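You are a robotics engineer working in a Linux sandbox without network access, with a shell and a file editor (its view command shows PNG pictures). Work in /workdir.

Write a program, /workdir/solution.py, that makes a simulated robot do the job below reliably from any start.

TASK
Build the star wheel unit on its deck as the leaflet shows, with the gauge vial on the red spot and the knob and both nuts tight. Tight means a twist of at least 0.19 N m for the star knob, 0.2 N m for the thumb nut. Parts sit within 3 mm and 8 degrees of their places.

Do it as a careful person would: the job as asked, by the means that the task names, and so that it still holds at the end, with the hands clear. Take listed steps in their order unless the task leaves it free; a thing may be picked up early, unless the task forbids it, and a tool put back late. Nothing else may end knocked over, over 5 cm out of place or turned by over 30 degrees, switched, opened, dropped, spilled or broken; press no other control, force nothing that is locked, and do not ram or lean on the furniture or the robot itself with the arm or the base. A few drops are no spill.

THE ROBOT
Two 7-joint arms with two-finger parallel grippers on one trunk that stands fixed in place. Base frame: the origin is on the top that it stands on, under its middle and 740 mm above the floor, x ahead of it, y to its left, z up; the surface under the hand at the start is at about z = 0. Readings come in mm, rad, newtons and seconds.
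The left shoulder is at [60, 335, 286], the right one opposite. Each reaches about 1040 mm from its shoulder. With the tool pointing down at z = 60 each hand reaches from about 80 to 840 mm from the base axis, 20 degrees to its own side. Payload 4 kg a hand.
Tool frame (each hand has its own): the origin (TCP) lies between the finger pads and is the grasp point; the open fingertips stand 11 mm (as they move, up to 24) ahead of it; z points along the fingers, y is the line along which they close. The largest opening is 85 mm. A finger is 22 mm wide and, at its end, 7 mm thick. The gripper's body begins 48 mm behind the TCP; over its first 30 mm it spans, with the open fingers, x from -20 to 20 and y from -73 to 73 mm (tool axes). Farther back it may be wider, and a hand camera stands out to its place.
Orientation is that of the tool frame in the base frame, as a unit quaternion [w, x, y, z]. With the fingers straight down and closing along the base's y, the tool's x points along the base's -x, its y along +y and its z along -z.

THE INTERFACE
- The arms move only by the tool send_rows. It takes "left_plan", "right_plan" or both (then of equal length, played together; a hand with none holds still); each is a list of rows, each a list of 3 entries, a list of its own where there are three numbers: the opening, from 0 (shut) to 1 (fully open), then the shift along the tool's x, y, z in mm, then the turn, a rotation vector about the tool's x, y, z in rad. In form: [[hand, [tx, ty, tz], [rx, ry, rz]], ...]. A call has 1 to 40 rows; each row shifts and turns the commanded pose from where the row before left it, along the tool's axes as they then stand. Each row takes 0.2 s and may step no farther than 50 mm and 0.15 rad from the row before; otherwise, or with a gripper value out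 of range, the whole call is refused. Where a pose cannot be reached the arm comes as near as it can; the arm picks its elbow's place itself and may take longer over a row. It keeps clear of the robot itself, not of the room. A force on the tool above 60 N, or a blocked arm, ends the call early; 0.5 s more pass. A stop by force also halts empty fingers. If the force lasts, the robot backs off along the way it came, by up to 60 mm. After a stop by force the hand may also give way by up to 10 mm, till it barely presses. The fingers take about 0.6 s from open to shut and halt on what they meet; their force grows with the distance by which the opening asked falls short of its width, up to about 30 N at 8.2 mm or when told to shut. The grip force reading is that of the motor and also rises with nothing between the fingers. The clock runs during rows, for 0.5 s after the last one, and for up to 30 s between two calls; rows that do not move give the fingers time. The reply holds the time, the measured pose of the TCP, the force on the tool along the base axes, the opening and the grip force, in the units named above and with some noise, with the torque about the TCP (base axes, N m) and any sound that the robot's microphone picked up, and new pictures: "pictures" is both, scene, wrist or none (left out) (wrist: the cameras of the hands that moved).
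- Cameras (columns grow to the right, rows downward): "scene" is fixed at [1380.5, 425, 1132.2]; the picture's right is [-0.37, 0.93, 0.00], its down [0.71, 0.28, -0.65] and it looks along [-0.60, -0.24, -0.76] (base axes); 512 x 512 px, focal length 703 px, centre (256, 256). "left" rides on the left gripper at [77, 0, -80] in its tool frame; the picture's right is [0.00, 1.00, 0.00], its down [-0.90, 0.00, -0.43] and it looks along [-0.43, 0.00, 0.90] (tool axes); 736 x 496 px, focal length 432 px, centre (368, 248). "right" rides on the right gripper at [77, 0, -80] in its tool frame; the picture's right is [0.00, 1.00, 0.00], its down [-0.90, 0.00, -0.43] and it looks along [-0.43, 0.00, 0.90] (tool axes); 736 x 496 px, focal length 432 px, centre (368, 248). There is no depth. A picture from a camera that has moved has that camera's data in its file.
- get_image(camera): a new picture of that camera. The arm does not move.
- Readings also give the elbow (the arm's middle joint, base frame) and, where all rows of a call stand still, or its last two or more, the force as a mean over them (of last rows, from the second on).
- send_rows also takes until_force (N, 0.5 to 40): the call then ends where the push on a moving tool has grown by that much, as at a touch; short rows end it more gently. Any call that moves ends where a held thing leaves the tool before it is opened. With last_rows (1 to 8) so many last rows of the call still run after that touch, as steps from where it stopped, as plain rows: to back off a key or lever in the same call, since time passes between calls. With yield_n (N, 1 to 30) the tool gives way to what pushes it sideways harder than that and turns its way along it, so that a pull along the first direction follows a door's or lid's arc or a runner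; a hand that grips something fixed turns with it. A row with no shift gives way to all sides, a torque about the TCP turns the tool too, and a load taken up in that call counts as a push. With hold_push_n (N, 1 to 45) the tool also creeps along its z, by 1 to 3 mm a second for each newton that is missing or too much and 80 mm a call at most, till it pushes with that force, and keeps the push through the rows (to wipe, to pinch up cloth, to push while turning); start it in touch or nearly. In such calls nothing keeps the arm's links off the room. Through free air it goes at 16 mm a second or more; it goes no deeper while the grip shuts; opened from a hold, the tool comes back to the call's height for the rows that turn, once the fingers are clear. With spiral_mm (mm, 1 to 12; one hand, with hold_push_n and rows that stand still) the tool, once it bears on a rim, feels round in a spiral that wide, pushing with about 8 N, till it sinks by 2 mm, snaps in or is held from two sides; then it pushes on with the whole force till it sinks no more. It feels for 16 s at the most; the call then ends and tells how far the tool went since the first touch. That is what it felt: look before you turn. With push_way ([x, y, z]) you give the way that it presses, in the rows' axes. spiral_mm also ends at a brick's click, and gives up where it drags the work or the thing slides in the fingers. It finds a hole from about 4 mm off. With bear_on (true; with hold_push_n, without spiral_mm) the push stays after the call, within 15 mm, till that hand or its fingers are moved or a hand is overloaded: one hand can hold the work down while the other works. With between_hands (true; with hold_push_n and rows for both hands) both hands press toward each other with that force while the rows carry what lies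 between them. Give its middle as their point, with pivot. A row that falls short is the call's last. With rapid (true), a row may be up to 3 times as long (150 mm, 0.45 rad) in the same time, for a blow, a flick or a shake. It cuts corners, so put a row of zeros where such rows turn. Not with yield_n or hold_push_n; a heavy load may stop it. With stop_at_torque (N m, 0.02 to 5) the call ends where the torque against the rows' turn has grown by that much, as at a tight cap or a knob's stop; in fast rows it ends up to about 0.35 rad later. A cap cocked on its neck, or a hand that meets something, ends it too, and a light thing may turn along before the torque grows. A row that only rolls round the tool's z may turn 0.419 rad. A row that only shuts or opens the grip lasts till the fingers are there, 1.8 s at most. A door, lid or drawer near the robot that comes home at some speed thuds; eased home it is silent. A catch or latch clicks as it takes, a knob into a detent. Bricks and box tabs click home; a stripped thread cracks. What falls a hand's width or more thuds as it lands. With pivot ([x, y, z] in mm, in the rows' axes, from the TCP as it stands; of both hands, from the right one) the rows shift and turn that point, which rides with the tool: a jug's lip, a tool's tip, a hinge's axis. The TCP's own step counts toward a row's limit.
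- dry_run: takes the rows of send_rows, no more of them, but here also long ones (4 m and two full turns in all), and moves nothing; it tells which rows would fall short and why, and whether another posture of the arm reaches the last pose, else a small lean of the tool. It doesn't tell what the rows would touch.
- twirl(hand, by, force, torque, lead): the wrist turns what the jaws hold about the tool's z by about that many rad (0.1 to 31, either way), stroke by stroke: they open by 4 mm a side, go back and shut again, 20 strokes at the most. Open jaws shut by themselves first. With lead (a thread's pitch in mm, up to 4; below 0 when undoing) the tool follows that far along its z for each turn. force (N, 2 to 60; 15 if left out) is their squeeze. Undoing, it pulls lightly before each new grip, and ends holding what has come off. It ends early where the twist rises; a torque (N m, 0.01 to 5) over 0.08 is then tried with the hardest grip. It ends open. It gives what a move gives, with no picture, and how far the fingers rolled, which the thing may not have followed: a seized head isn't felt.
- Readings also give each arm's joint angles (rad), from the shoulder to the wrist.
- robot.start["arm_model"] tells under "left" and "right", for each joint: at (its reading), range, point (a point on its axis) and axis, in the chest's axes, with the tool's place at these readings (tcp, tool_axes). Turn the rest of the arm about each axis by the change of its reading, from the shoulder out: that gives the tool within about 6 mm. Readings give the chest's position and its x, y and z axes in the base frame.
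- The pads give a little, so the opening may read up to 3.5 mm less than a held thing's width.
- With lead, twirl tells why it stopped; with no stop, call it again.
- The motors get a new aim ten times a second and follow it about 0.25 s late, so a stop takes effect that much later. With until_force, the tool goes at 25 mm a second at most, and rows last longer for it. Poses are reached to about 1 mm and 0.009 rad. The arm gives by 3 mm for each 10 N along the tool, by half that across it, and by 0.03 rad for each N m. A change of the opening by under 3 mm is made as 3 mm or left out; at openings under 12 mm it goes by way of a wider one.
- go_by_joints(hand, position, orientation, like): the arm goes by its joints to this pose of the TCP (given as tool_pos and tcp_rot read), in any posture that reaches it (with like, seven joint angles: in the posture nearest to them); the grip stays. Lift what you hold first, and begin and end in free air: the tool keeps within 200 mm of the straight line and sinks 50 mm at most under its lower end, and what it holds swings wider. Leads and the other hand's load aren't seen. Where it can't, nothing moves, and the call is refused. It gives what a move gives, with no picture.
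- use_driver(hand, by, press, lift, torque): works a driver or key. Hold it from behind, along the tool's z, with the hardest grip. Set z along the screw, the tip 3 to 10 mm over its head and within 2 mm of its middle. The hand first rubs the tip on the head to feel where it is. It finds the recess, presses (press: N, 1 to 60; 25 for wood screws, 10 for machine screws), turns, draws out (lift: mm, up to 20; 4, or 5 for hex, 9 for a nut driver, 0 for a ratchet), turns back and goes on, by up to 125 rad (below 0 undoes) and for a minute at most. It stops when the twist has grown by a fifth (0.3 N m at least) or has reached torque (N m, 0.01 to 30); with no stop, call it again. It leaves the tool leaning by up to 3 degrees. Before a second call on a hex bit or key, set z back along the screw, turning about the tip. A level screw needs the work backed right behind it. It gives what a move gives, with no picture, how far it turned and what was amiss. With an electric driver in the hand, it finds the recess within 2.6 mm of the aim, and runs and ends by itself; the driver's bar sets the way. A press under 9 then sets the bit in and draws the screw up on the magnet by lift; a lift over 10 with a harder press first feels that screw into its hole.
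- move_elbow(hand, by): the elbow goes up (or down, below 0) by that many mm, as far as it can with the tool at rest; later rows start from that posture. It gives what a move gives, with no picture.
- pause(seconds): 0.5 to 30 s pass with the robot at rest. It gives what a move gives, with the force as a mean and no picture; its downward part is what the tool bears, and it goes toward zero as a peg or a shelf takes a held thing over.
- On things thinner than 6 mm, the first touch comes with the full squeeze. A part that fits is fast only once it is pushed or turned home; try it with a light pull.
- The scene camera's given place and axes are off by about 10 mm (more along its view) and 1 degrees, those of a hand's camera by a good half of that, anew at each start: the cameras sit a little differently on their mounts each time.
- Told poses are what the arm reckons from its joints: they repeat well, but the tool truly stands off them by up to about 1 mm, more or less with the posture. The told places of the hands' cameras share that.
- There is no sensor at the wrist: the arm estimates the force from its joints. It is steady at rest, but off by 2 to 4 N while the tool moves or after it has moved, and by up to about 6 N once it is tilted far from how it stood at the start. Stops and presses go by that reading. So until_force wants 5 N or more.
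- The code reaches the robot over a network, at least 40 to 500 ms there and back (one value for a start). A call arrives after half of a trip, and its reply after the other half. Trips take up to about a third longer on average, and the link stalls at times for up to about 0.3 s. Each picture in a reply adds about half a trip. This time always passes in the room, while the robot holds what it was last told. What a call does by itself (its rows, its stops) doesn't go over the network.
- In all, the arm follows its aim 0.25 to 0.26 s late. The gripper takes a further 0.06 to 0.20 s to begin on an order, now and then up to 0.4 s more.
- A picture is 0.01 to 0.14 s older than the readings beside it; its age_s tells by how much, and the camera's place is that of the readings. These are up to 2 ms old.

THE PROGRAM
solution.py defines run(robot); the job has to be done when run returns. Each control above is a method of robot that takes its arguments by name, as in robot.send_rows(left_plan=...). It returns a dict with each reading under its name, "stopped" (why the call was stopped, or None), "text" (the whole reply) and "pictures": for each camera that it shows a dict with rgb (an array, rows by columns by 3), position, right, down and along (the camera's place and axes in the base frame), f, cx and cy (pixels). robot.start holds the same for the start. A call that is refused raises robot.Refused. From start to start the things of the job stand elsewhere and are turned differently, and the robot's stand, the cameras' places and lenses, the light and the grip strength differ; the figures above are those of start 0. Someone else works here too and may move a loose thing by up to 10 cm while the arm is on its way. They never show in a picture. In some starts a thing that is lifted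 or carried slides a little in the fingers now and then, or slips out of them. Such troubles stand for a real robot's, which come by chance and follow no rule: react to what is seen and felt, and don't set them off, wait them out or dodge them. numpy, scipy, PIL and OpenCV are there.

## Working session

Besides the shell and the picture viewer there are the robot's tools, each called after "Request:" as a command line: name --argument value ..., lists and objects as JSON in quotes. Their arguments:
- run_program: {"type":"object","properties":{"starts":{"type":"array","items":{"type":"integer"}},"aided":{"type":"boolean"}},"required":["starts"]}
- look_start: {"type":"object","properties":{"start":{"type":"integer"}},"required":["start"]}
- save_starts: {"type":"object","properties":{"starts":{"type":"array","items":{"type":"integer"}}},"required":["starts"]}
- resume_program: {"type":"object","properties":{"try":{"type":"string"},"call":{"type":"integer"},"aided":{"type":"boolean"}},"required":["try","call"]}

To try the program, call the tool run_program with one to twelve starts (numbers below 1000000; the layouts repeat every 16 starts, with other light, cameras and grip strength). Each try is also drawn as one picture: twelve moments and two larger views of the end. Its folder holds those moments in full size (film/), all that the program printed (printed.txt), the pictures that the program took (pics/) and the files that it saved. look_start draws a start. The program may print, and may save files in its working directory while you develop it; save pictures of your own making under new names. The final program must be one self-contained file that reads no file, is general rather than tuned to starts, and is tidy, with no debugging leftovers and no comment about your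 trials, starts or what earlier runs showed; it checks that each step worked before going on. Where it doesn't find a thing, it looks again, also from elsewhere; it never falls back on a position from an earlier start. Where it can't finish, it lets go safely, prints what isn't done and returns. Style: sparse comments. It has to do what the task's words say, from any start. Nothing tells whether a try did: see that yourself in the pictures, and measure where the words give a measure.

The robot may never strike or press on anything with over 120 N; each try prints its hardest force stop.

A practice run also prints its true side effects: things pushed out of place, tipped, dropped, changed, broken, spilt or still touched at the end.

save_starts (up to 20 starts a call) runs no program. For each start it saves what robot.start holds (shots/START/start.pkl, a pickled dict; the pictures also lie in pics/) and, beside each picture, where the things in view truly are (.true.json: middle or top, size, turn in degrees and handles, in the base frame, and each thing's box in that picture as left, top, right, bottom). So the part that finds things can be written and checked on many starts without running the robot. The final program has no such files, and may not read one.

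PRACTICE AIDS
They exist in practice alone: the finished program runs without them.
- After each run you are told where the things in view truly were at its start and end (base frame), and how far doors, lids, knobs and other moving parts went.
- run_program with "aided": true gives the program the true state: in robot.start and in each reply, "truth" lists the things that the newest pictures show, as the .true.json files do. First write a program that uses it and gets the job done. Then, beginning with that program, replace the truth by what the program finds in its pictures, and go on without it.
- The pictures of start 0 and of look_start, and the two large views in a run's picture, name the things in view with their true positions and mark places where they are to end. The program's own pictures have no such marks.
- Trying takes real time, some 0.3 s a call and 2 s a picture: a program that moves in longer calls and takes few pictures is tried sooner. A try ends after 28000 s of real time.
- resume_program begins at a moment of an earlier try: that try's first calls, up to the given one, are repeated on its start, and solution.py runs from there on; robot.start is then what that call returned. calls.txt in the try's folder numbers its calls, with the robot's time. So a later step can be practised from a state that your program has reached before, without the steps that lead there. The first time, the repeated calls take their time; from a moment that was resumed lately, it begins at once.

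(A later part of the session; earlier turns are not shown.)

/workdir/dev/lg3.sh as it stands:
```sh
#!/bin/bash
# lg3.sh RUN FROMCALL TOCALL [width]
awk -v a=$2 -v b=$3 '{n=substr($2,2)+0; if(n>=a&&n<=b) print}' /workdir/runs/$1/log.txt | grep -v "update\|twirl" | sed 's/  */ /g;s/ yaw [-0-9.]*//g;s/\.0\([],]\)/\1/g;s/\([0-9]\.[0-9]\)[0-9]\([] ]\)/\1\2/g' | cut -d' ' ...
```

```bash
cd /workdir; grep -n "DROPPED" runs/033_start106/log.txt runs/033_start108/log.txt | cut -c1-100; c=$(grep "DROPPED thumb" runs/033_start106/log.txt | tail -1 | awk '{print substr($2,2)}'); dev/lg3.sh 033_start106 $c 2000 200 | grep -v "choose !!" | head -40
```

```text
runs/033_start106/log.txt:54: 543.8 #266      === DROPPED curved guide row 1 of 40
runs/033_start106/log.txt:65: 620.5 #310      === DROPPED curved guide row 14 of 40
runs/033_start106/log.txt:110:1072.8 #473      === DROPPED thumb nut row 7 of 31
runs/033_start106/log.txt:120:1118.0 #498      === DROPPED thumb nut row 15 of 31
runs/033_start108/log.txt:47: 493.3 #247      === DROPPED steel sleeve row 4 of 31
runs/033_start108/log.txt:55: 561.7 #275      === DROPPED steel sleeve row 4 of 36
runs/033_start108/log.txt:77: 964.0 #463      === DROPPED steel sleeve row 3 of 26
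runs/033_start108/log.txt:94:1062.8 #518      === DROPPED steel sleeve row 0 of 14
runs/033_start108/log.txt:104:1114.9 #548      === DROPPED steel sleeve row 24 of 40
#498 === DROPPED thumb nut row 15 of 31
#499 travel !! the thumb nut slipped out of the fingers
#499 place !! the thumb nut slipped out of the fingers
#499 seek: thumb nut [584.4 59. 13. ] 0 TRUE [549, 44, 25] tilt 1
#505 inspect thumb nut [638.0 -34.8 80.7] 0 s0.5 TRUE [549, 44, 25] tilt 1 -> thumb nut [644.5 -42.3 80.7] 0 s0.4 LEAN180 TRUE [549, 44, 25] tilt 1 
#509 inspect thumb nut [521.0 -69.8 23.7] 170 s0.5 LEAN72 TRUE [549, 44, 25] tilt 1 -> thumb nut [522.0 -74.8 23.7] 170 s0.4 LEAN72 TRUE [549, 44, 25] tilt 1 
#513 inspect thumb nut [550.1 -71.2 24.7] -10 s0.4 LEAN90 TRUE [549, 44, 25] tilt 1 -> thumb nut [560.7 -74.8 24.7] 10 s0.4 LEAN90 TRUE [549, 44, 25] tilt 1 
#519 inspect thumb nut [560.2 -29.7 79.0] 160 s0.5 LEAN72 TRUE [549, 44, 25] tilt 1 -> thumb nut [560.9 -40.4 80.7] 0 s0.4 TRUE [549, 44, 25] tilt 1 
#523 inspect thumb nut [713.8 117.8 23.7] 100 s0.4 LEAN72 TRUE [549, 44, 25] tilt 1 -> thumb nut [718.3 119.4 23.7] 100 s0.4 LEAN72 TRUE [549, 44, 25] tilt 1 
#531 inspect thumb nut [645.3 28.7 43.0] 30 s0.4 LEAN72 TRUE [549, 44, 25] tilt 1 -> thumb nut [641.8 46.5 44.7] -0 s0.2 TRUE [549, 44, 25] tilt 1 
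#536 inspect thumb nut [651.9 151.3 11.7] -90 s0.4 LEAN72 TRUE [549, 44, 25] tilt 1 -> thumb nut [642.8 146.7 12.7] 10 s0.3 LEAN90 TRUE [549, 44, 25] tilt 1 
#563 inspect thumb nut [491.8 122.3 23.7] -170 s0.5 LEAN72 TRUE [528, 75, 59] tilt 0 -> thumb nut [488.0 119.3 23.7] 80 s0.3 LEAN72 TRUE [528, 75, 59] tilt 0 
#567 inspect thumb nut [595.0 -55.9 80.7] 0 s0.4 TRUE [549, 44, 25] tilt 1 -> thumb nut [603.5 -61.7 80.7] 0 s0.3 TRUE [549, 44, 25] tilt 1 
#577 inspect thumb nut [719.0 -68.6 23.7] -100 s0.4 LEAN72 TRUE [549, 44, 25] tilt 1 -> thumb nut [713.0 -70.1 23.7] -100 s0.3 LEAN72 TRUE [549, 44, 25] tilt 1 
#585 inspect thumb nut [1148.8 -168.8 11.7] 20 s0.4 LEAN72 TRUE [549, 44, 25] tilt 1 -> thumb nut [1148.8 -168.8 13.4] 0 s0.0 TRUE [549, 44, 25] tilt 1 
#613 inspect thumb nut [480.7 -73.1 24.7] -80 s0.5 LEAN90 TRUE [549, 44, 25] tilt 1 -> thumb nut [488.8 -73.6 23.7] 170 s0.3 LEAN72 TRUE [549, 44, 25] tilt 1 
#620 inspect thumb nut [601.0 50.0 80.0] 0 s0.5 LEAN90 TRUE [549, 44, 25] tilt 1 -> thumb nut [604.1 61.1 79.0] -170 s0.2 LEAN72 TRUE [549, 44, 25] tilt 1 
#620 seek thumb nut [644.5 -42.3 80.7] 0 LEAN180 TRUE [549, 44, 25] tilt 1 -> 
#620 choose -> left thumb nut head 0.5 tilt 0.7 spare 16 cost 3.0 RELAY 
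#644 fetch !! the thumb nut was missed
#644 seek: thumb nut [644.5 -42.3 13. ] 0 TRUE [549, 44, 25] tilt 1
#650 inspect thumb nut [606.7 51.5 80.7] 0 s0.5 TRUE [549, 44, 25] tilt 1 -> thumb nut [604.1 61.5 80.7] 0 s0.4 LEAN180 TRUE [528, 75, 59] tilt 0 
#654 inspect thumb nut [706.4 116.7 23.7] -20 s0.4 LEAN72 TRUE [549, 44, 25] tilt 1 -> thumb nut [716.6 118.7 23.7] 100 s0.4 LEAN72 TRUE [549, 44, 25] tilt 1 
#658 inspect thumb nut [712.6 -68.2 23.7] -100 s0.4 LEAN72 TRUE [549, 44, 25] tilt 1 -> thumb nut [706.9 -77.8 23.7] 10 s0.3 LEAN72 TRUE [549, 44, 25] tilt 1 
#666 inspect thumb nut [660.7 -5.5 80.7] 0 s0.5 TRUE [549, 44, 25] tilt 1 -> thumb nut [658.9 0.1 79.0] -100 s0.3 LEAN72 TRUE [549, 44, 25] tilt 1 
#670 inspect thumb nut [494.6 -66.8 23.7] -80 s0.4 LEAN72 TRUE [549, 44, 25] tilt 1 -> thumb nut [490.1 -69.0 23.7] -80 s0.4 LEAN72 TRUE [549, 44, 25] tilt 1 
#679 inspect thumb nut [568.4 46.2 80.7] 0 s0.7 TRUE [528, 75, 59] tilt 0 -> thumb nut [559.8 44.9 80.7] 0 s0.4 LEAN180 TRUE [528, 75, 59] tilt 0 
#684 inspect thumb nut [525.6 -69.2 23.7] 170 s0.5 LEAN72 TRUE [549, 44, 25] tilt 1 -> thumb nut [522.1 -74.7 23.7] 170 s0.4 LEAN72 TRUE [549, 44, 25] tilt 1 
#708 inspect thumb nut [544.0 -72.4 24.7] 180 s0.5 LEAN90 TRUE [549, 44, 25] tilt 1 -> thumb nut [556.0 -72.9 23.7] 10 s0.3 LEAN72 TRUE [549, 44, 25] tilt 1 
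#723 inspect thumb nut [491.8 121.3 23.7] -170 s0.4 LEAN72 TRUE [528, 75, 59] tilt 0 -> thumb nut [487.7 120.0 23.7] 80 s0.3 LEAN72 TRUE [528, 75, 59] tilt 0 
#727 inspect thumb nut [595.0 -56.3 80.7] 0 s0.4 TRUE [549, 44, 25] tilt 1 -> thumb nut [603.3 -61.9 80.7] 0 s0.3 TRUE [549, 44, 25] tilt 1 
#737 inspect thumb nut [556.4 -31.6 80.0] 160 s0.4 LEAN90 TRUE [549, 44, 25] tilt 1 -> thumb nut [560.0 -42.2 80.7] 0 s0.4 TRUE [549, 44, 25] tilt 1 
#746 inspect thumb nut [1145.6 -169.6 11.7] 10 s0.4 LEAN72 TRUE [549, 44, 25] tilt 1 -> thumb nut [1145.6 -169.6 13.4] 0 s0.0 TRUE [549, 44, 25] tilt 1 
#771 seek thumb nut [559.8 44.9 80.7] 0 LEAN180 TRUE [528, 75, 59] tilt 0 -> 
#771 choose -> left thumb nut head 1.0 tilt 0.7 spare 16 cost 3.1 RELAY 
#788 fetch !! the thumb nut was missed
#788 seek: thumb nut [559.8 44.9 13. ] 0 TRUE [549, 44, 25] tilt 1
#796 inspect thumb nut [555.8 -69.4 24.7] 0 s0.5 LEAN90 TRUE [549, 44, 25] tilt 1 -> thumb nut [561.8 -74.8 24.7] 10 s0.4 LEAN90 TRUE [549, 44, 25] tilt 1 
#800 inspect thumb nut [522.6 -68.0 24.7] 170 s0.5 LEAN90 TRUE [549, 44, 25] tilt 1 -> thumb nut [521.1 -74.8 23.7] 170 s0.3 LEAN72 TRUE [549, 44, 25] tilt 1 
#804 inspect thumb nut [487.7 116.0 23.7] 80 s0.4 LEAN72 TRUE [528, 75, 59] tilt 0 -> thumb nut [488.0 119.3 23.7] 80 s0.3 LEAN72 TRUE [528, 75, 59] tilt 0 
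```

```bash
cd /workdir; c=$(grep "DROPPED" runs/033_start108/log.txt | head -1 | awk '{print substr($2,2)}'); dev/lg3.sh 033_start108 $c 2000 170 | grep -v "seek\|place !!\|SOUND\|check_hold\|travel !! the steel" | sed 's/steel sleeve/S/g' | head -60
```

```text
493.3 #247 === DROPPED S row 4 of 31
513.7 #255 inspect S [ 644.7 -144.4 10.5] -10 s0.7 LEAN90 TRUE [646, -142, 10] tilt 90 -> S [ 644.8 -144.9 10.5] -10 s0.7 LEAN90 TRUE [646, -142, 10
513.7 #255 choose -> left S head -0.1 tilt 0.2 spare 16 cost 3.7 RELAY 
559.4 #274 fetch left S head -0.1 tilt 0.2 spare 16 cost 3.7 RELAY -> open 20.1 grip 36 f [-1.3 1.6 1. ] change [0. 0. 0.] [0. 0. 0.] at [ 643.8 -145.2 51.2] T
561.7 #275 === DROPPED S row 4 of 36
581.6 #283 inspect S [ 543.3 -114.1 10.5 ] -40 s0.6 LEAN90 TRUE [544, -115, 10] tilt 90 -> S [ 543.8 -114.6 10.5 ] -40 s0.5 LEAN90 TRUE [544, -115, 
614.7 #300 inspect S [546.4 -76.3 22.5 ] 180 s0.4 LEAN90 TRUE [544, -115, 10] tilt 90 -> S [550.7 -74.9 22.5 ] 180 s0.4 LEAN90 TRUE [544, -115, 10] 
676.6 #334 inspect S [512.9 -68.1 22.5 ] 180 s0.5 LEAN90 TRUE [544, -115, 10] tilt 90 -> S [517.6 -73.9 22.5 ] 180 s0.5 LEAN90 TRUE [544, -115, 10] 
715.6 #355 inspect S [493.7 126.1 23.5 ] 0 s0.4 TRUE [528, 75, 23] tilt 0 -> S [490.5 124.0 23.5 ] 0 s0.4 TRUE [528, 75, 23] tilt 0 
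751.0 #368 inspect S [714.5 -80.5 22.5 ] 180 s0.5 LEAN90 TRUE [544, -115, 10] tilt 90 -> S [708.6 -74.9 23.5 ] 0 s0.3 TRUE [544, -115, 10] tilt 90 
751.0 #368 inspect S [1149.9 -169.6 10.5 ] 30 s0.4 LEAN90 TRUE [544, -115, 10] tilt 90 -> S [1149.9 -169.6 11.5 ] 0 s0.0 TRUE [544, -115, 10] tilt 9
783.3 #378 inspect S [1009.1 -194.7 10.5 ] -80 s0.4 LEAN90 TRUE [544, -115, 10] tilt 90 -> S [1009.1 -193.7 10.5 ] -90 s0.4 LEAN90 TRUE [544, -115, 
816.6 #391 inspect S [652.7 29.8 42.0] 20 s0.5 LEAN90 TRUE [528, 75, 23] tilt 0 -> S [652.7 29.8 43.0] 0 s0.0 TRUE [528, 75, 23] tilt 0 
847.3 #408 choose -> left S head -3.1 tilt -0.5 spare 16 cost 5.2 RELAY 
880.3 #425 fetch !! the S was missed
894.8 #431 inspect S [547.8 -75.8 22.5 ] 180 s0.4 LEAN90 TRUE [544, -115, 10] tilt 90 -> S [557.1 -75.9 22.5 ] 180 s0.4 LEAN90 TRUE [544, -115, 10] 
902.4 #435 inspect S [ 544.2 -114.4 10.5 ] -40 s0.4 LEAN90 TRUE [544, -115, 10] tilt 90 -> S [ 543.3 -114.4 10.5 ] -40 s0.5 LEAN90 TRUE [544, -115, 
926.5 #444 inspect S [519.7 -71.9 22.5 ] 180 s0.5 LEAN90 TRUE [544, -115, 10] tilt 90 -> S [521.0 -76.1 22.5 ] 180 s0.2 LEAN90 TRUE [544, -115, 10] 
926.5 #444 choose -> left S head -1.7 tilt 0.0 spare 16 cost 5.5 RELAY 
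961.9 #462 fetch left S head -1.7 tilt 0.0 spare 16 cost 5.5 RELAY -> open 22.1 grip 36 f [1.5 0.9 0.3] change [0. 0. 0.] [0. 0. 0.] at [ 539.4 -114.5 50.7 ] T
964.0 #463 === DROPPED S row 3 of 26
977.5 #470 inspect S [ 522.6 -111.5 10.5 ] -10 s0.6 LEAN90 TRUE [523, -109, 10] tilt 90 -> S [ 522.1 -110.4 10.5 ] -10 s0.7 LEAN90 TRUE [523, -109, 
977.5 #470 choose -> left S head -1.2 tilt 0.0 spare 16 cost 5.3 RELAY 
#487 fetch left S head -1.2 tilt 0.0 spare 16 cost 5.3 RELAY -> open 22.1 grip 36 f [0.3 0.7 0.7] change [0. 0. 0.] [0. 0. 0.] at [ 520.0 -108.0 50.7 ] TRUE [5
#492 STOP send_rows stopped in row 6 (left hand): the force on the tool changed by as much as was asked; the commanded pose now lies on the row's line, as far along as th
#492 lower left seat[-60. 220. -12.] [368.5 -61.2 10.0] -> open 22.1 grip 35 f [0.5 3. 2.2] change [0. 0. 0.] [0. 0. 0.] at [379.3 -60.1 10.6 ] TRUE [381, -59, 10] tilt 9
#501 inspect S [381.5 -60.4 10.5 ] 40 s0.7 LEAN90 TRUE [380, -58, 10] tilt 90 -> S [380.9 -59.6 10.5 ] 40 s0.7 LEAN90 TRUE [380, -58, 10] tilt 90 
#501 choose -> left S head -2.4 tilt 0.7 spare 16 cost 2.6 RELAY 
#516 fetch left S head -2.4 tilt 0.7 spare 16 cost 2.6 RELAY -> open 20.1 grip 36 f [2.8 0.9 1.1] change [0. 0. 0.] [0. 0. 0.] at [380.0 -59.5 50.9 ] TRUE [381
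#518 === DROPPED S row 0 of 14
#528 inspect S [376.1 -64.4 11.5 ] 0 s0.9 TRUE [377, -65, 11] tilt 180 -> S [376.2 -65.0 11.5 ] 0 s0.8 TRUE [377, -65, 11] tilt 180 
#528 choose -> left S head -0.9 tilt 0.0 spare 16 cost 0.0 
#530 close_look left S [376.4 -64.9 11.4] 0 TRUE [377, -65, 11] tilt 180 -> 0.2 
#535 close_look left S [376.4 -64.9 11.4] 0 TRUE [377, -65, 11] tilt 180 -> 0.0 
#547 fetch left S head -0.9 tilt 0.0 spare 16 cost 0.0 -> open 19.5 grip 36 f [-1.3 2.1 2.3] change [0. 0. 0.] [0. 0. 0.] at [377.0 -65.4 51.8] TRUE [377, -65,
#548 === DROPPED S row 24 of 40
#555 inspect S [550.3 -71.0 22.5 ] 180 s0.5 LEAN90 TRUE [528, 75, 23] tilt 0 -> S [556.4 -75.2 22.5 ] -170 s0.4 LEAN90 TRUE [528, 75, 23] tilt 0 
#559 inspect S [522.3 -72.0 22.5 ] 170 s0.4 LEAN90 TRUE [528, 75, 23] tilt 0 -> S [521.3 -75.7 22.5 ] 180 s0.4 LEAN90 TRUE [528, 75, 23] tilt 0 
#565 inspect S [710.7 -62.6 23.5 ] 0 s0.4 TRUE [528, 75, 23] tilt 0 -> S [708.4 -73.5 23.5 ] 0 s0.3 TRUE [528, 75, 23] tilt 0 
#578 inspect S [650.4 27.7 42.0] -60 s0.4 LEAN90 TRUE [528, 75, 23] tilt 0 -> S [650.4 27.7 43.0] 0 s0.0 TRUE [528, 75, 23] tilt 0 
#617 inspect S [375.9 6.8 10.5 ] 0 s0.7 LEAN90 TRUE [377, 8, 10] tilt 90 -> S [375.8 5.0 10.5 ] 0 s0.7 LEAN90 TRUE [377, 8, 10] tilt 90 
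#617 choose -> left S head 0.0 tilt -0.5 spare 16 cost 4.7 RELAY 
#664 travel !! the left hand found no clear way
#664 fetch !! the left hand found no clear way
#664 choose -> left S head 0.0 tilt -0.5 spare 16 cost 4.7 RELAY 
#708 travel !! the left hand found no clear way
#708 fetch !! the left hand found no clear way
#708 choose -> left S head 0.0 tilt -0.5 spare 16 cost 4.7 RELAY 
#752 travel !! the left hand found no clear way
#752 fetch !! the left hand found no clear way
#752 choose -> left S head 0.0 tilt -0.5 spare 16 cost 4.7 RELAY 
#794 travel !! the left hand found no clear way
#794 fetch !! the left hand found no clear way
#794 choose -> left S head 0.0 tilt -0.5 spare 16 cost 4.7 RELAY 
#838 travel !! the left hand found no clear way
#838 fetch !! the left hand found no clear way
#838 choose -> left S head 0.0 tilt -0.5 spare 16 cost 4.7 RELAY 
#882 travel !! the left hand found no clear way
#882 fetch !! the left hand found no clear way
#882 choose -> left S head 0.0 tilt -0.5 spare 16 cost 4.7 RELAY 
```

```bash
cd /workdir; wc -l src/*.py; cat dev/build.sh; cat dev/ed.py; cat src/a_base.py
```

```text
  289 src/a_base.py
  261 src/b_view.py
  318 src/c_parts.py
  549 src/d_arm.py
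  535 src/e_job.py
 1952 total
#!/bin/bash
cd /workdir; cat src/[a-z]_*.py "$@" > solution.py
def sub(path,a,b):
    path='/workdir/'+path; s=open(path).read(); assert s.count(a)==1,(path,s.count(a),a); open(path,'w').write(s.replace(a,b))
def between(path,a,b,new):
    path='/workdir/'+path; s=open(path).read(); assert s.count(a)==1,(path,s.count(a),a); i=s.index(a); j=s.index(b,i) if b else len(s); open(path,'w').write(s[:i]+new+s[j:])
A,B,C,D,J='src/a_base.py','src/b_view.py','src/c_parts.py','src/d_arm.py','src/e_job.py'
"""Builds the star wheel unit on its deck, in the order of the leaflet.

Lengths are in mm and angles in rad. Poses are 4 x 4 matrices in the base frame.
"""
from contextlib import suppress
from dataclasses import dataclass, replace
from itertools import permutations

import cv2
import numpy as np
from scipy.optimize import least_squares
from scipy.spatial.transform import Rotation

PI = np.pi
UP = np.array([0.0, 0.0, 1.0])


class Trouble(Exception):
    """A step that could not be done."""


# ---------------------------------------------------------------- geometry

def wrap(angle, period=2 * PI):
    return (angle + period / 2) % period - period / 2


def rot_z(angle):
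    c, s = np.cos(angle), np.sin(angle)
    return np.array([[c, -s, 0], [s, c, 0], [0, 0, 1.0]])


def rot_y(angle):
    c, s = np.cos(angle), np.sin(angle)
    return np.array([[c, 0, s], [0, 1.0, 0], [-s, 0, c]])


def frame(position=(0, 0, 0), rotation=np.eye(3)):
    pose = np.eye(4)
    pose[:3, :3], pose[:3, 3] = rotation, position
    return pose


def flat(x=0.0, y=0.0, z=0.0, yaw=0.0):
    return frame((x, y, z), rot_z(yaw))


def twist(six):
    return frame(six[:3], Rotation.from_rotvec(six[3:]).as_matrix())


def inverse(pose):
    return frame(-pose[:3, 3] @ pose[:3, :3], pose[:3, :3].T)


def apply(pose, points):
    return np.asarray(points, float) @ pose[:3, :3].T + pose[:3, 3]


def shifted(pose, by):
    return frame(pose[:3, 3] + by, pose[:3, :3])


def yaw_of(pose):
    return np.arctan2(pose[1, 0] - pose[0, 1], pose[0, 0] + pose[1, 1])


def lean_of(pose):
    return np.arccos(np.clip(pose[2, 2], -1, 1))


def apart(a, b):
    return np.hypot(*(a[:2, 3] - b[:2, 3]))


def aim(heading, tilt):
    """Tool axes with the camera toward heading and the fingers leaning that way by tilt."""
    return rot_z(heading) @ rot_y(-tilt) @ np.diag([1.0, -1.0, -1.0])


def heading_and_tilt(pose):
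    heading = np.arctan2(pose[0, 1], -pose[1, 1])
    return heading, np.arctan2(pose[:3, 2] @ rot_z(heading)[:, 0], -pose[2, 2])


def polar(radius, angle):
    return np.stack([radius * np.cos(angle), radius * np.sin(angle)], -1)


# ---------------------------------------------------------------- the parts

def arc(radius, start=0.0, end=2 * PI, count=48, centre=(0, 0), sign=1):
    """A piece of outline, as rows of x, y and the outward normal."""
    angles = start + (np.arange(count) + 0.5) / count * (end - start)
    return np.c_[polar(radius, angles) + centre, polar(sign, angles)]


def segment(a, b, count):
    a, b = np.array(a, float), np.array(b, float)
    normal = (b - a)[::-1] * (1, -1) / np.linalg.norm(b - a)
    return np.c_[a + np.linspace(0.08, 0.92, count)[:, None] * (b - a), np.tile(normal, (count, 1))]


def rectangle(x0, x1, y0, y1, count):
    corners = [(x0, y0), (x1, y0), (x1, y1), (x0, y1)]
    return np.vstack([segment(corners[i - 1], corners[i], count) for i in range(4)])


def star_outline():
    pieces = []
    for a in np.arange(8) * PI / 4:
        pieces += [arc(66, a + 0.27, a + PI / 4 - 0.27, 5),
                   arc(15.65, a + PI - 1.45, a + PI + 1.45, 11, polar(64, a), -1)]
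    return np.vstack(pieces)


def guide_outline():
    return np.vstack([arc(120, -0.93, 0.93, 44), arc(79.7, -0.92, 0.92, 32, sign=-1),
                      segment(polar(120, 0.979), polar(80, 0.979), 8),
                      segment(polar(80, -0.979), polar(120, -0.979), 8)])


def knob_outline():
    angles = np.arange(70) * 2 * PI / 70
    points = polar(20.7 + 1.9 * np.cos(7 * angles), angles)
    normals = (np.roll(points, -1, 0) - np.roll(points, 1, 0))[:, ::-1] * (1, -1)
    return np.c_[points, normals / np.linalg.norm(normals, axis=1, keepdims=True)]


# The deck's frame lies on its top at the shaft, with x toward the red spot.
DECK_TOP = 12.0
SPOT = np.array([64.0, 0.0])
STUDS = polar(104.0, np.radians([44.0, -44.0]))
SHAFT_TOP, STUD_TOP = 88.0, 46.0
DECK_BOX = (-84.4, 134.1, -124.2, 124.2)
DECK_EDGES = rectangle(*DECK_BOX, 30)
SPOT_EDGES = arc(15.25, count=60, centre=SPOT)
LABEL_EDGES = rectangle(-82.1, -65.85, 25.0, 95.05, 10)

# The leaflet's frame lies at the middle of its foot, with x toward the deck.
LEAFLET_HALF, LEAFLET_RUN, LEAFLET_TOP, LEAFLET_DEPTH = 212.0, 154.0, 265.0, 195.0


@dataclass(eq=False)
class Kind:
    name: str
    height: float
    layers: list        # (top outline, bottom, top, how much wider below), the most telling one first
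    holes: list         # outlines in the top face
    solids: list        # upright cylinders (x, y, radius, bottom, top)
    face: np.ndarray    # points on the top of the first layer
    width: float        # between the fingers
    grip_z: float       # height of the fingertips
    grip_x: float = 0
    hue: str = "grey"
    period: float = 0   # turn that repeats the outline; 0 for a round part
    pitch: float = 0    # of its thread
    bore: float = 0     # radius of the hole underneath
    sure: float = 0.7   # score from which a sighting is believed
    leans: tuple = ()   # in which it can come to rest, other than upright

    @property
    def size(self):
        return max(self.width, self.height)

    @property
    def squat(self):
        return self.height <= self.width / 2


def circle(radius):
    return arc(radius, count=16)[:, :2]


def ring_kind(name, radius, bore, height, grip_z, **more):
    return Kind(name, height, [(arc(radius - 0.2), 0.7, height, 0.1)], [arc(bore + 0.05, count=24, sign=-1)],
                [(0, 0, radius, 0, height)], circle((radius + bore + 1) / 2), 2 * radius, grip_z,
                bore=bore, leans=(PI / 2,), **more)


def wheel_kind(name, hue):
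    teeth = [(*polar(55, a), 12.5, 0, 10) for a in (np.arange(8) + 0.5) * PI / 4]
    return Kind(name, 22, [(star_outline(), 0, 10, 0), (arc(21.85), 10, 22, 0.1)],
                [rectangle(-8.3, 8.3, -8.3, 8.3, 6) * (1, 1, -1, -1)],
                [(0, 0, 49, 0, 10), (0, 0, 22, 10, 22), *teeth], circle(41), 44, 12, hue=hue, period=PI / 4)


COLLAR = ring_kind("bronze collar", 21, 10.75, 10, 1.8, hue="yellow")
SPACER = ring_kind("black spacer", 19, 10.75, 14, 2.5, sure=0.6)
DISC = ring_kind("clamp disc", 21, 5.25, 10, 1.8)
SLEEVE = ring_kind("steel sleeve", 10, 5.25, 22, 6, sure=0.8)
WHITE = wheel_kind("white star wheel", "grey")
BLUE = wheel_kind("blue star wheel", "blue")
GUIDE = Kind("curved guide", 12, [(guide_outline(), 0, 12, 0)],
             [arc(5.1, count=16, centre=stud, sign=-1) for stud in STUDS],
             [(*polar(100, a), 21, 0, 12) for a in np.linspace(-0.85, 0.85, 13)],
             arc(100, -0.65, 0.65, 16)[:, :2], 40.5, 2, grip_x=99.6, hue="green", period=2 * PI)
NUT = Kind("thumb nut", 26, [(arc(11.35), 14.5, 26, 1.1), (arc(8, count=24), 0.3, 14, 0)], [],
           [(0, 0, 12.3, 14.5, 26), (0, 0, 7.7, 0, 14.5)], circle(6), 24.5, 13, pitch=1.25, bore=4.6,
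           leans=(1.26, PI / 2, PI))
KNOB = Kind("star knob", 28, [(knob_outline(), 15, 28, 0.7), (arc(10, count=24), 0.3, 14, 0)], [],
            [(0, 0, 23, 14, 28), (0, 0, 11, 0, 14)], circle(11), 45, 13, period=2 * PI / 7, pitch=1.5, bore=5.6,
            sure=0.64, leans=(0.95, PI / 2, PI))
VIAL = Kind("red gauge vial", 77, [(arc(9.5, count=56), 65, 77, 0.4), (arc(15), 0.3, 57, 0)], [],
            [(0, 0, 15, 0, 60), (0, 0, 10, 60, 77)], circle(5), 20, 65, hue="red", leans=(PI / 2,))
STOCK = {BLUE: 1, WHITE: 1, GUIDE: 1, VIAL: 1, COLLAR: 1, KNOB: 1, DISC: 1, SPACER: 1, SLEEVE: 2, NUT: 2}


@dataclass(eq=False)
class Part:
    kind: Kind
    pose: np.ndarray
    score: float = 0
    fitted: bool = False
    lost: bool = False
    tight: bool = False
    doubts: int = 0     # how often an unsure sighting has been taken for it

    @property
    def upright(self):
        return lean_of(self.pose) <= 0.6

    @property
    def lying(self):
        return 0.6 < lean_of(self.pose) < 2.6

    @property
    def axis_heading(self):
        return np.arctan2(self.pose[1, 2], self.pose[0, 2])

    @property
    def middle(self):
        return apply(self.pose, (self.kind.grip_x, 0, self.kind.height / 2))

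    @property
    def pinch(self):
        """The middle of what the fingers take hold of."""
        return apply(self.pose, (self.kind.grip_x, 0, (self.kind.grip_z + self.kind.height) / 2))

    @property
    def grip_point(self):
        """The point under the pinch, level with the part's lowest point."""
        return np.r_[self.pinch[:2], self.cylinders()[:, 3].min()]

    def lose(self, near, how):
        """Marks the part to be looked for round that place, and gives the trouble to raise."""
        self.pose = flat(*near[:2]) @ flat(-self.kind.grip_x)
        self.fitted, self.lost = False, True
        return Trouble("the %s %s" % (self.kind.name, how))

    def cylinders(self):
        """Upright cylinders round the part."""
        x, y, radius, bottom, top = np.array(self.kind.solids, float).T
        middles, half = apply(self.pose, np.c_[x, y, (bottom + top) / 2]), (top - bottom) / 2
        slant = np.hypot(*self.pose[:2, 2])
        reach = half * abs(self.pose[2, 2]) + radius * slant
        return np.c_[middles[:, :2], np.hypot(radius, half * slant), middles[:, 2] - reach, middles[:, 2] + reach]


def resting(kind, lean, spin):
    """The pose of a part that rests on the x-y plane with its middle over the origin, leaning toward x."""
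    part = Part(kind, frame(rotation=rot_y(lean) @ rot_z(spin)))
    return shifted(part.pose, -np.r_[part.middle[:2], part.grip_point[2]])


# ---------------------------------------------------------------- the hand's shape

def tip_ahead(opening):
    """How far the fingertips stand ahead of the TCP."""
    return np.sqrt(57.15 ** 2 - (opening / 2 - 5) ** 2) - 32.5


def hand_spheres(opening):
    """Rows of x, y, z and radius in the tool's frame; the first 24 are the pads."""
    tip, half = tip_ahead(opening), opening / 2
    pad = [(x, half + 3.5, tip - back, 3.5) for x in (-7.5, 0, 7.5) for back in (3.5, 13, 24, 35)]
    finger = [(0, half + 6.5, tip - back, 6.5) for back in (18, 27, 36)]
    finger += [(x, half + out, tip - 51, 9) for x in (-7, 7) for out in (3, 14, 26)]
    for k in (0.33, 0.66, 1):
        z = tip - 53 + k * (-29 - tip)
        finger += [(0, half + 26 + k * (36 - half), z, 10)]
        finger += [(x, half + 3 + k * (10 - half), z, 7) for x in (-12, 12)]
    body = [(x, y, -60, 10) for x in (-8, 8) for y in (-12, 0, 12)]
    body += [(0, -22, -84, 22), (0, 22, -84, 22), (0, 0, -128, 42), (0, 0, -170, 42), (0, 0, -215, 45),
             (0, 0, -260, 48), (0, 0, -310, 55), (82, 0, -103, 24), (50, 0, -120, 12), (62, -24, -160, 27),
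             (62, 24, -160, 27), (-44, 0, -98, 19), (-44, 0, -115, 19)]
    mirror = (1, -1, 1, 1)
    return np.vstack([pad, np.multiply(pad, mirror), finger, np.multiply(finger, mirror), body])
```

```bash
cd /workdir; cat src/b_view.py
```

```text
# ---------------------------------------------------------------- pictures

def camera_pose(picture):
    u, _, v = np.linalg.svd(np.array([picture["right"], picture["down"], picture["along"]]).T)
    return frame(picture["position"], u @ v)


def sample(image, pixels):
    shape = pixels.shape[:-1]
    grid = pixels.reshape(shape[0], -1, 2).astype(np.float32)
    values = cv2.remap(image, grid, None, cv2.INTER_LINEAR, borderMode=cv2.BORDER_REPLICATE)
    return values.reshape(shape + image.shape[2:])


class View:
    def __init__(self, picture, tool=None, mount=None, opening=85.0):
        self.image = cv2.GaussianBlur(np.asarray(picture["rgb"], np.float32), (0, 0), 0.6)
        self.f = picture["f"]
        self.centre = np.array([picture["cx"], picture["cy"]]) - 0.5
        self.pose = camera_pose(picture) if tool is None else tool @ mount
        self.tool, self.opening = tool, opening
        self.open = np.ones(self.image.shape[:2], np.uint8)
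        self.unmask()
        self.grey = np.maximum(np.median(self.image[::4, ::4][self.open[::4, ::4] > 0], 0), 5)

    @property
    def eye(self):
        return self.pose[:3, 3]

    def unmask(self):
        """Marks all as open to view but the border and the fingers."""
        self.open[:] = 0
        self.fields = {}
        self.open[3:-3, 3:-3] = 1
        if self.tool is not None:
            tip, half = tip_ahead(self.opening), self.opening / 2
            for side in (-1, 1):
                for wide, inner, outer, front, back in ((11, 0, 7, 2, 44), (8, 5, 13, 10, 49), (17, -10, 36, 40, 64)):
                    box = [(x, side * (half + y), tip - z) for x in (-wide, wide)
                           for y in (inner, outer) for z in (front, back)]
                    self.hide(apply(self.tool, box), 4)

    def hide(self, points, border=0):
        ahead = (points - self.eye) @ self.pose[:3, 2]
        points = points + np.clip(25 - ahead, 0, None)[:, None] * self.pose[:3, 2]
        hull = cv2.convexHull(self.project(points).round().astype(np.int32))
        cv2.fillConvexPoly(self.open, hull, 0)
        self.fields = {}
        if border:
            cv2.polylines(self.open, [hull], True, 0, 2 * border)

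    def project(self, points, pose=None):
        pose = self.pose if pose is None else pose
        local = (points - pose[:3, 3]) @ pose[:3, :3]
        return local[..., :2] / np.maximum(local[..., 2:], 1) * self.f + self.centre

    def on_plane(self, pixels, z):
        rays = np.c_[(np.atleast_2d(pixels) - self.centre) / self.f, np.ones(np.size(pixels) // 2)]
        rays = rays @ self.pose[:3, :3].T
        return self.eye + rays * (z - self.eye[2]) / np.minimum(rays[:, 2:], -1e-3)

    def shows(self, pixels):
        rows, columns = self.open.shape
        return self.open[np.clip(pixels[..., 1], 0, rows - 1).round().astype(int),
                         np.clip(pixels[..., 0], 0, columns - 1).round().astype(int)] > 0

    def shrink_for(self, point, size):
        """How many times to shrink the picture for pixels of about that size at point."""
        return max(1, round(size * self.f / np.linalg.norm(point - self.eye)))

    def directions(self, shrink):
        if shrink not in self.fields:
            image, valid = (cv2.resize(layer, None, fx=1 / shrink, fy=1 / shrink, interpolation=cv2.INTER_AREA)
                            for layer in (self.image, self.open))
            self.fields[shrink] = direction_field(image, valid)
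        return self.fields[shrink]

    def plan(self, pose, half, step):
        """The picture as laid onto the x-y plane of pose, and where it is valid."""
        count = int(half / step)
        to_camera = inverse(self.pose) @ pose @ flat(-count * step, -count * step)
        lens = np.array([[self.f, 0, self.centre[0]], [0, self.f, self.centre[1]], [0, 0, 1]])
        warp = lens @ (to_camera[:3, [0, 1, 3]] * (step, step, 1))
        size, flags = (2 * count + 1,) * 2, cv2.WARP_INVERSE_MAP
        image = self.image
        shrink = step * self.f / max(np.linalg.norm(pose[:3, 3] - self.eye), 50)
        if shrink > 1.4:
            image = cv2.GaussianBlur(image, (0, 0), 0.4 * shrink)
        image = cv2.warpPerspective(image, warp, size, flags=flags | cv2.INTER_LINEAR, borderMode=cv2.BORDER_REPLICATE)
        valid = cv2.warpPerspective(self.open, warp, size, flags=flags | cv2.INTER_NEAREST)
        index = np.arange(size[0])
        valid[warp[2, 0] * index + warp[2, 1] * index[:, None] + warp[2, 2] < 20] = 0
        return image, valid


def direction_field(image, valid):
    """The edges' directions as doubled angles, of length near 1 at any clear edge."""
    image = cv2.GaussianBlur(np.sqrt(image + 10), (0, 0), 0.6)
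    gx, gy = cv2.Sobel(image, -1, 1, 0), cv2.Sobel(image, -1, 0, 1)
    total = np.ones((1, 3), np.float32)
    xx, yy, xy = (cv2.transform(a * b, total) for a, b in ((gx, gx), (gy, gy), (gx, gy)))
    grain = np.median((xx + yy)[valid > 0]) if valid.any() else 1.0
    scale = valid / (xx + yy + np.clip(4 * grain, 0.4, 3.0))
    return ((xx - yy) * scale).astype(np.float32), (2 * xy * scale).astype(np.float32)


def match_outline(directions, outline, step, yaws):
    """For each place in a plan, the best agreement with the outline and the yaw that gives it."""
    best = np.full(directions[0].shape, -1, np.float32)
    best_yaw = np.zeros_like(best)
    half = int(np.hypot(*outline[:, :2].T).max() / step) + 2
    for yaw in yaws:
        turn = rot_z(yaw)[:2, :2]
        cells = (outline[:, :2] @ turn.T / step).round().astype(int) + half
        angles = 2 * (np.arctan2(outline[:, 3], outline[:, 2]) + yaw)
        score = 0
        for part, weights in zip(directions, (np.cos(angles), np.sin(angles))):
            kernel = np.zeros((2 * half + 1,) * 2, np.float32)
            np.add.at(kernel, (cells[:, 1], cells[:, 0]), weights / len(outline))
            score = score + cv2.filter2D(part, -1, kernel, borderType=cv2.BORDER_CONSTANT)
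        best_yaw[score > best] = yaw
        best = np.maximum(best, score)
    return best, best_yaw


def best_matches(view, plane, half, step, outline, yaws, count=1, least=0.0, spacing=8):
    """Poses in the plane where the picture shows the outline, the best first, with their scores."""
    margin = np.hypot(*outline[:, :2].T).max()
    image, valid = view.plan(plane, half + margin, step)
    if not valid.any():
        return []
    left, top, columns, rows = cv2.boundingRect(valid)
    shown = np.s_[top:top + rows, left:left + columns]
    score, yaw = np.zeros((2, *valid.shape), np.float32)
    score[shown], yaw[shown] = match_outline(direction_field(image[shown], valid[shown]), outline, step, yaws)
    middle, inner = len(score) // 2, int(half / step)
    window = (slice(middle - inner, middle + inner + 1),) * 2
    score, yaw = score[window].copy(), yaw[window]
    found = []
    while len(found) < count and score.max() > least:
        row, column = np.unravel_index(score.argmax(), score.shape)
        place = flat((column - inner) * step, (row - inner) * step, 0, float(yaw[row, column]))
        found.append((plane @ place, float(score.max())))
        cv2.circle(score, (int(column), int(row)), int(spacing / step), -1, -1)
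    return found


def level_edges(outline, z):
    """Rows of a point and the edge's direction there."""
    zero = np.zeros(len(outline))
    return np.c_[outline[:, :2], zero + z, -outline[:, 3], outline[:, 2], zero]


def find_edges(view, pose, edges, reach):
    """Where the picture has an edge across each model edge: pixels, normals and weights."""
    points = apply(pose, edges[:, :3])
    pixels = view.project(points)
    along = view.project(points + edges[:, 3:] @ pose[:3, :3].T * 0.1) - pixels
    along /= np.linalg.norm(along, axis=1, keepdims=True) + 1e-9
    across = along[:, ::-1] * (1, -1)
    steps = np.arange(-reach - 1.5, reach + 1.51, 0.25)
    line = pixels[:, None] + steps[:, None] * across[:, None]
    profile = np.sqrt(sum(sample(view.image, line + k * along[:, None]) for k in (-1, 0, 1)) / 3 + 10)
    slope = np.linalg.norm(profile[:, 6:] - profile[:, :-6], axis=2)
    steps = steps[3:-3]
    peaks = (slope >= np.roll(slope, 1, 1)) & (slope >= np.roll(slope, -1, 1)) & (np.abs(steps) <= reach)
    rated = slope * peaks * (1 - 0.5 * (steps / reach) ** 2)
    index = rated.argmax(1)
    strength = (slope * peaks)[np.arange(len(edges)), index]
    near = np.clip(slope - 0.7 * strength[:, None], 0, None) * (np.abs(steps - steps[index, None]) < 0.8)
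    found = pixels + across * ((near * steps).sum(1) / (near.sum(1) + 1e-9))[:, None]
    seen = view.shows(pixels) & view.shows(found)
    return found, across, seen * np.clip((strength - 0.15) / 0.5, 0, 1), seen


def blobs(mask, least_area):
    _, _, stats, centres = cv2.connectedComponentsWithStats(mask.astype(np.uint8))
    return [(centre, area) for centre, area in zip(centres[1:], stats[1:, cv2.CC_STAT_AREA]) if area >= least_area]


def redness(colours):
    return (colours[..., 0] - colours[..., 1:].max(-1)) / (colours.max(-1) + 0.2)


# ---------------------------------------------------------------- deck, leaflet and cameras

def find_deck(view, near=None):
    """The deck's pose from its red spot and its outline, with a score."""
    best = None, 0.0
    outline = DECK_EDGES - (*SPOT, 0, 0)
    for pixel, area in blobs((redness(view.image / view.grey) > 0.18) & (view.open > 0), 40):
        spot = view.on_plane(pixel, DECK_TOP)[0]
        size = area * (np.linalg.norm(spot - view.eye) / view.f) ** 2
        if not 250 < size < 1200 or near is not None and np.linalg.norm(spot - apply(near, (*SPOT, 0))) > 50:
            continue
        yaws = np.arange(0, 2 * PI, 0.02) if near is None else yaw_of(near) + np.arange(-0.06, 0.061, 0.01)
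        for pose, score in best_matches(view, flat(*spot), 6, 3.0, outline, yaws):
            if score > best[1]:
                best = flat(*spot, yaw_of(pose)) @ flat(*-SPOT), score
    return best


def find_leaflet(views, deck):
    """The leaflet's pose from the outline of its bright, leaning face, with a score."""
    across, up = np.linspace(-0.95, 0.95, 24) * LEAFLET_HALF, np.linspace(0.03, 0.97, 14)
    slope = np.array([-LEAFLET_RUN, 0, LEAFLET_TOP])
    rim = np.vstack([np.c_[0 * across, across, 0 * across]] +
                    [up[:, None] * slope + (0, side * LEAFLET_HALF, 0) for side in (-1, 1)])
    inward = np.vstack([np.tile(slope / np.linalg.norm(slope), (24, 1))] +
                       [np.tile((0, -side, 0), (14, 1)) for side in (-1, 1)])
    best = None, 0.0
    for view in views:
        light = cv2.GaussianBlur(np.log(view.image.mean(2) + 10), (0, 0), 1.0)
        places = np.mgrid[-380:-90:4, -300:301:6, 0:1].reshape(3, -1).T
        for yaw in np.arange(-0.15, 0.151, 0.025):
            rims = (places[:, None] + (rim + k * inward) @ rot_z(yaw).T - DECK_TOP * UP for k in (5, -5))
            inner, outer = (view.project(apply(deck, points)) for points in rims)
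            step = np.clip(sample(light, inner) - sample(light, outer), -0.2, 0.35)
            score = (step * view.shows(outer) * view.shows(inner)).mean(1) / 0.35
            if score.max() > best[1]:
                best = deck @ flat(*places[score.argmax(), :2], -DECK_TOP, yaw), score.max()
    return best


def calibrate(told_mount, views, sightings):
    """The camera's true seat on its hand and the deck's pose, from views of the deck."""
    edges = np.vstack([level_edges(DECK_EDGES, -0.95), level_edges(SPOT_EDGES, 0), level_edges(LABEL_EDGES, 0)])
    corners = np.array([(*SPOT, 0), (0, 60, 0), (0, -60, 0)])
    first = sightings[0][1]

    def unpack(x):
        return told_mount @ twist(x[:6] * (1, 1, 1, 0.005, 0.005, 0.005)), first @ flat(*x[6:9], x[9] * 0.005)

    def solve(errors, x):
        def total(x):
            priors = np.r_[x[:6] / 15, (unpack(x)[1][2, 3] - DECK_TOP) / 1.5]
            return np.r_[errors(*unpack(x)), priors]
        return least_squares(total, x, loss="soft_l1", f_scale=0.4).x

    marks = [(view, view.project(apply(pose, corners))) for view, pose in sightings]
    x = solve(lambda mount, deck: np.concatenate([
        ((view.project(apply(deck, corners), view.tool @ mount) - pixels) * ((1,), (0.3,), (0.3,))).ravel()
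        for view, pixels in marks]), np.zeros(10))
    for reach in (7, 4, 2.5, 2):
        mount, deck = unpack(x)
        found = []
        for view in views:
            view.pose = view.tool @ mount
            view.unmask()
            found.append((view, *find_edges(view, deck, edges, reach)))

        def errors(mount, deck):
            points = apply(deck, edges[:, :3])
            return np.concatenate([((view.project(points, view.tool @ mount) - pixels) * across).sum(1) * weight
                                   for view, pixels, across, weight, _ in found])
        x = solve(errors, x)
    clear = np.concatenate([item[3] for item in found]) > 0.5
    agreeing = np.abs(errors(*unpack(x))[clear]) < 0.8
    return *unpack(x), agreeing.sum() / max(sum(item[4].sum() for item in found), 300)
```

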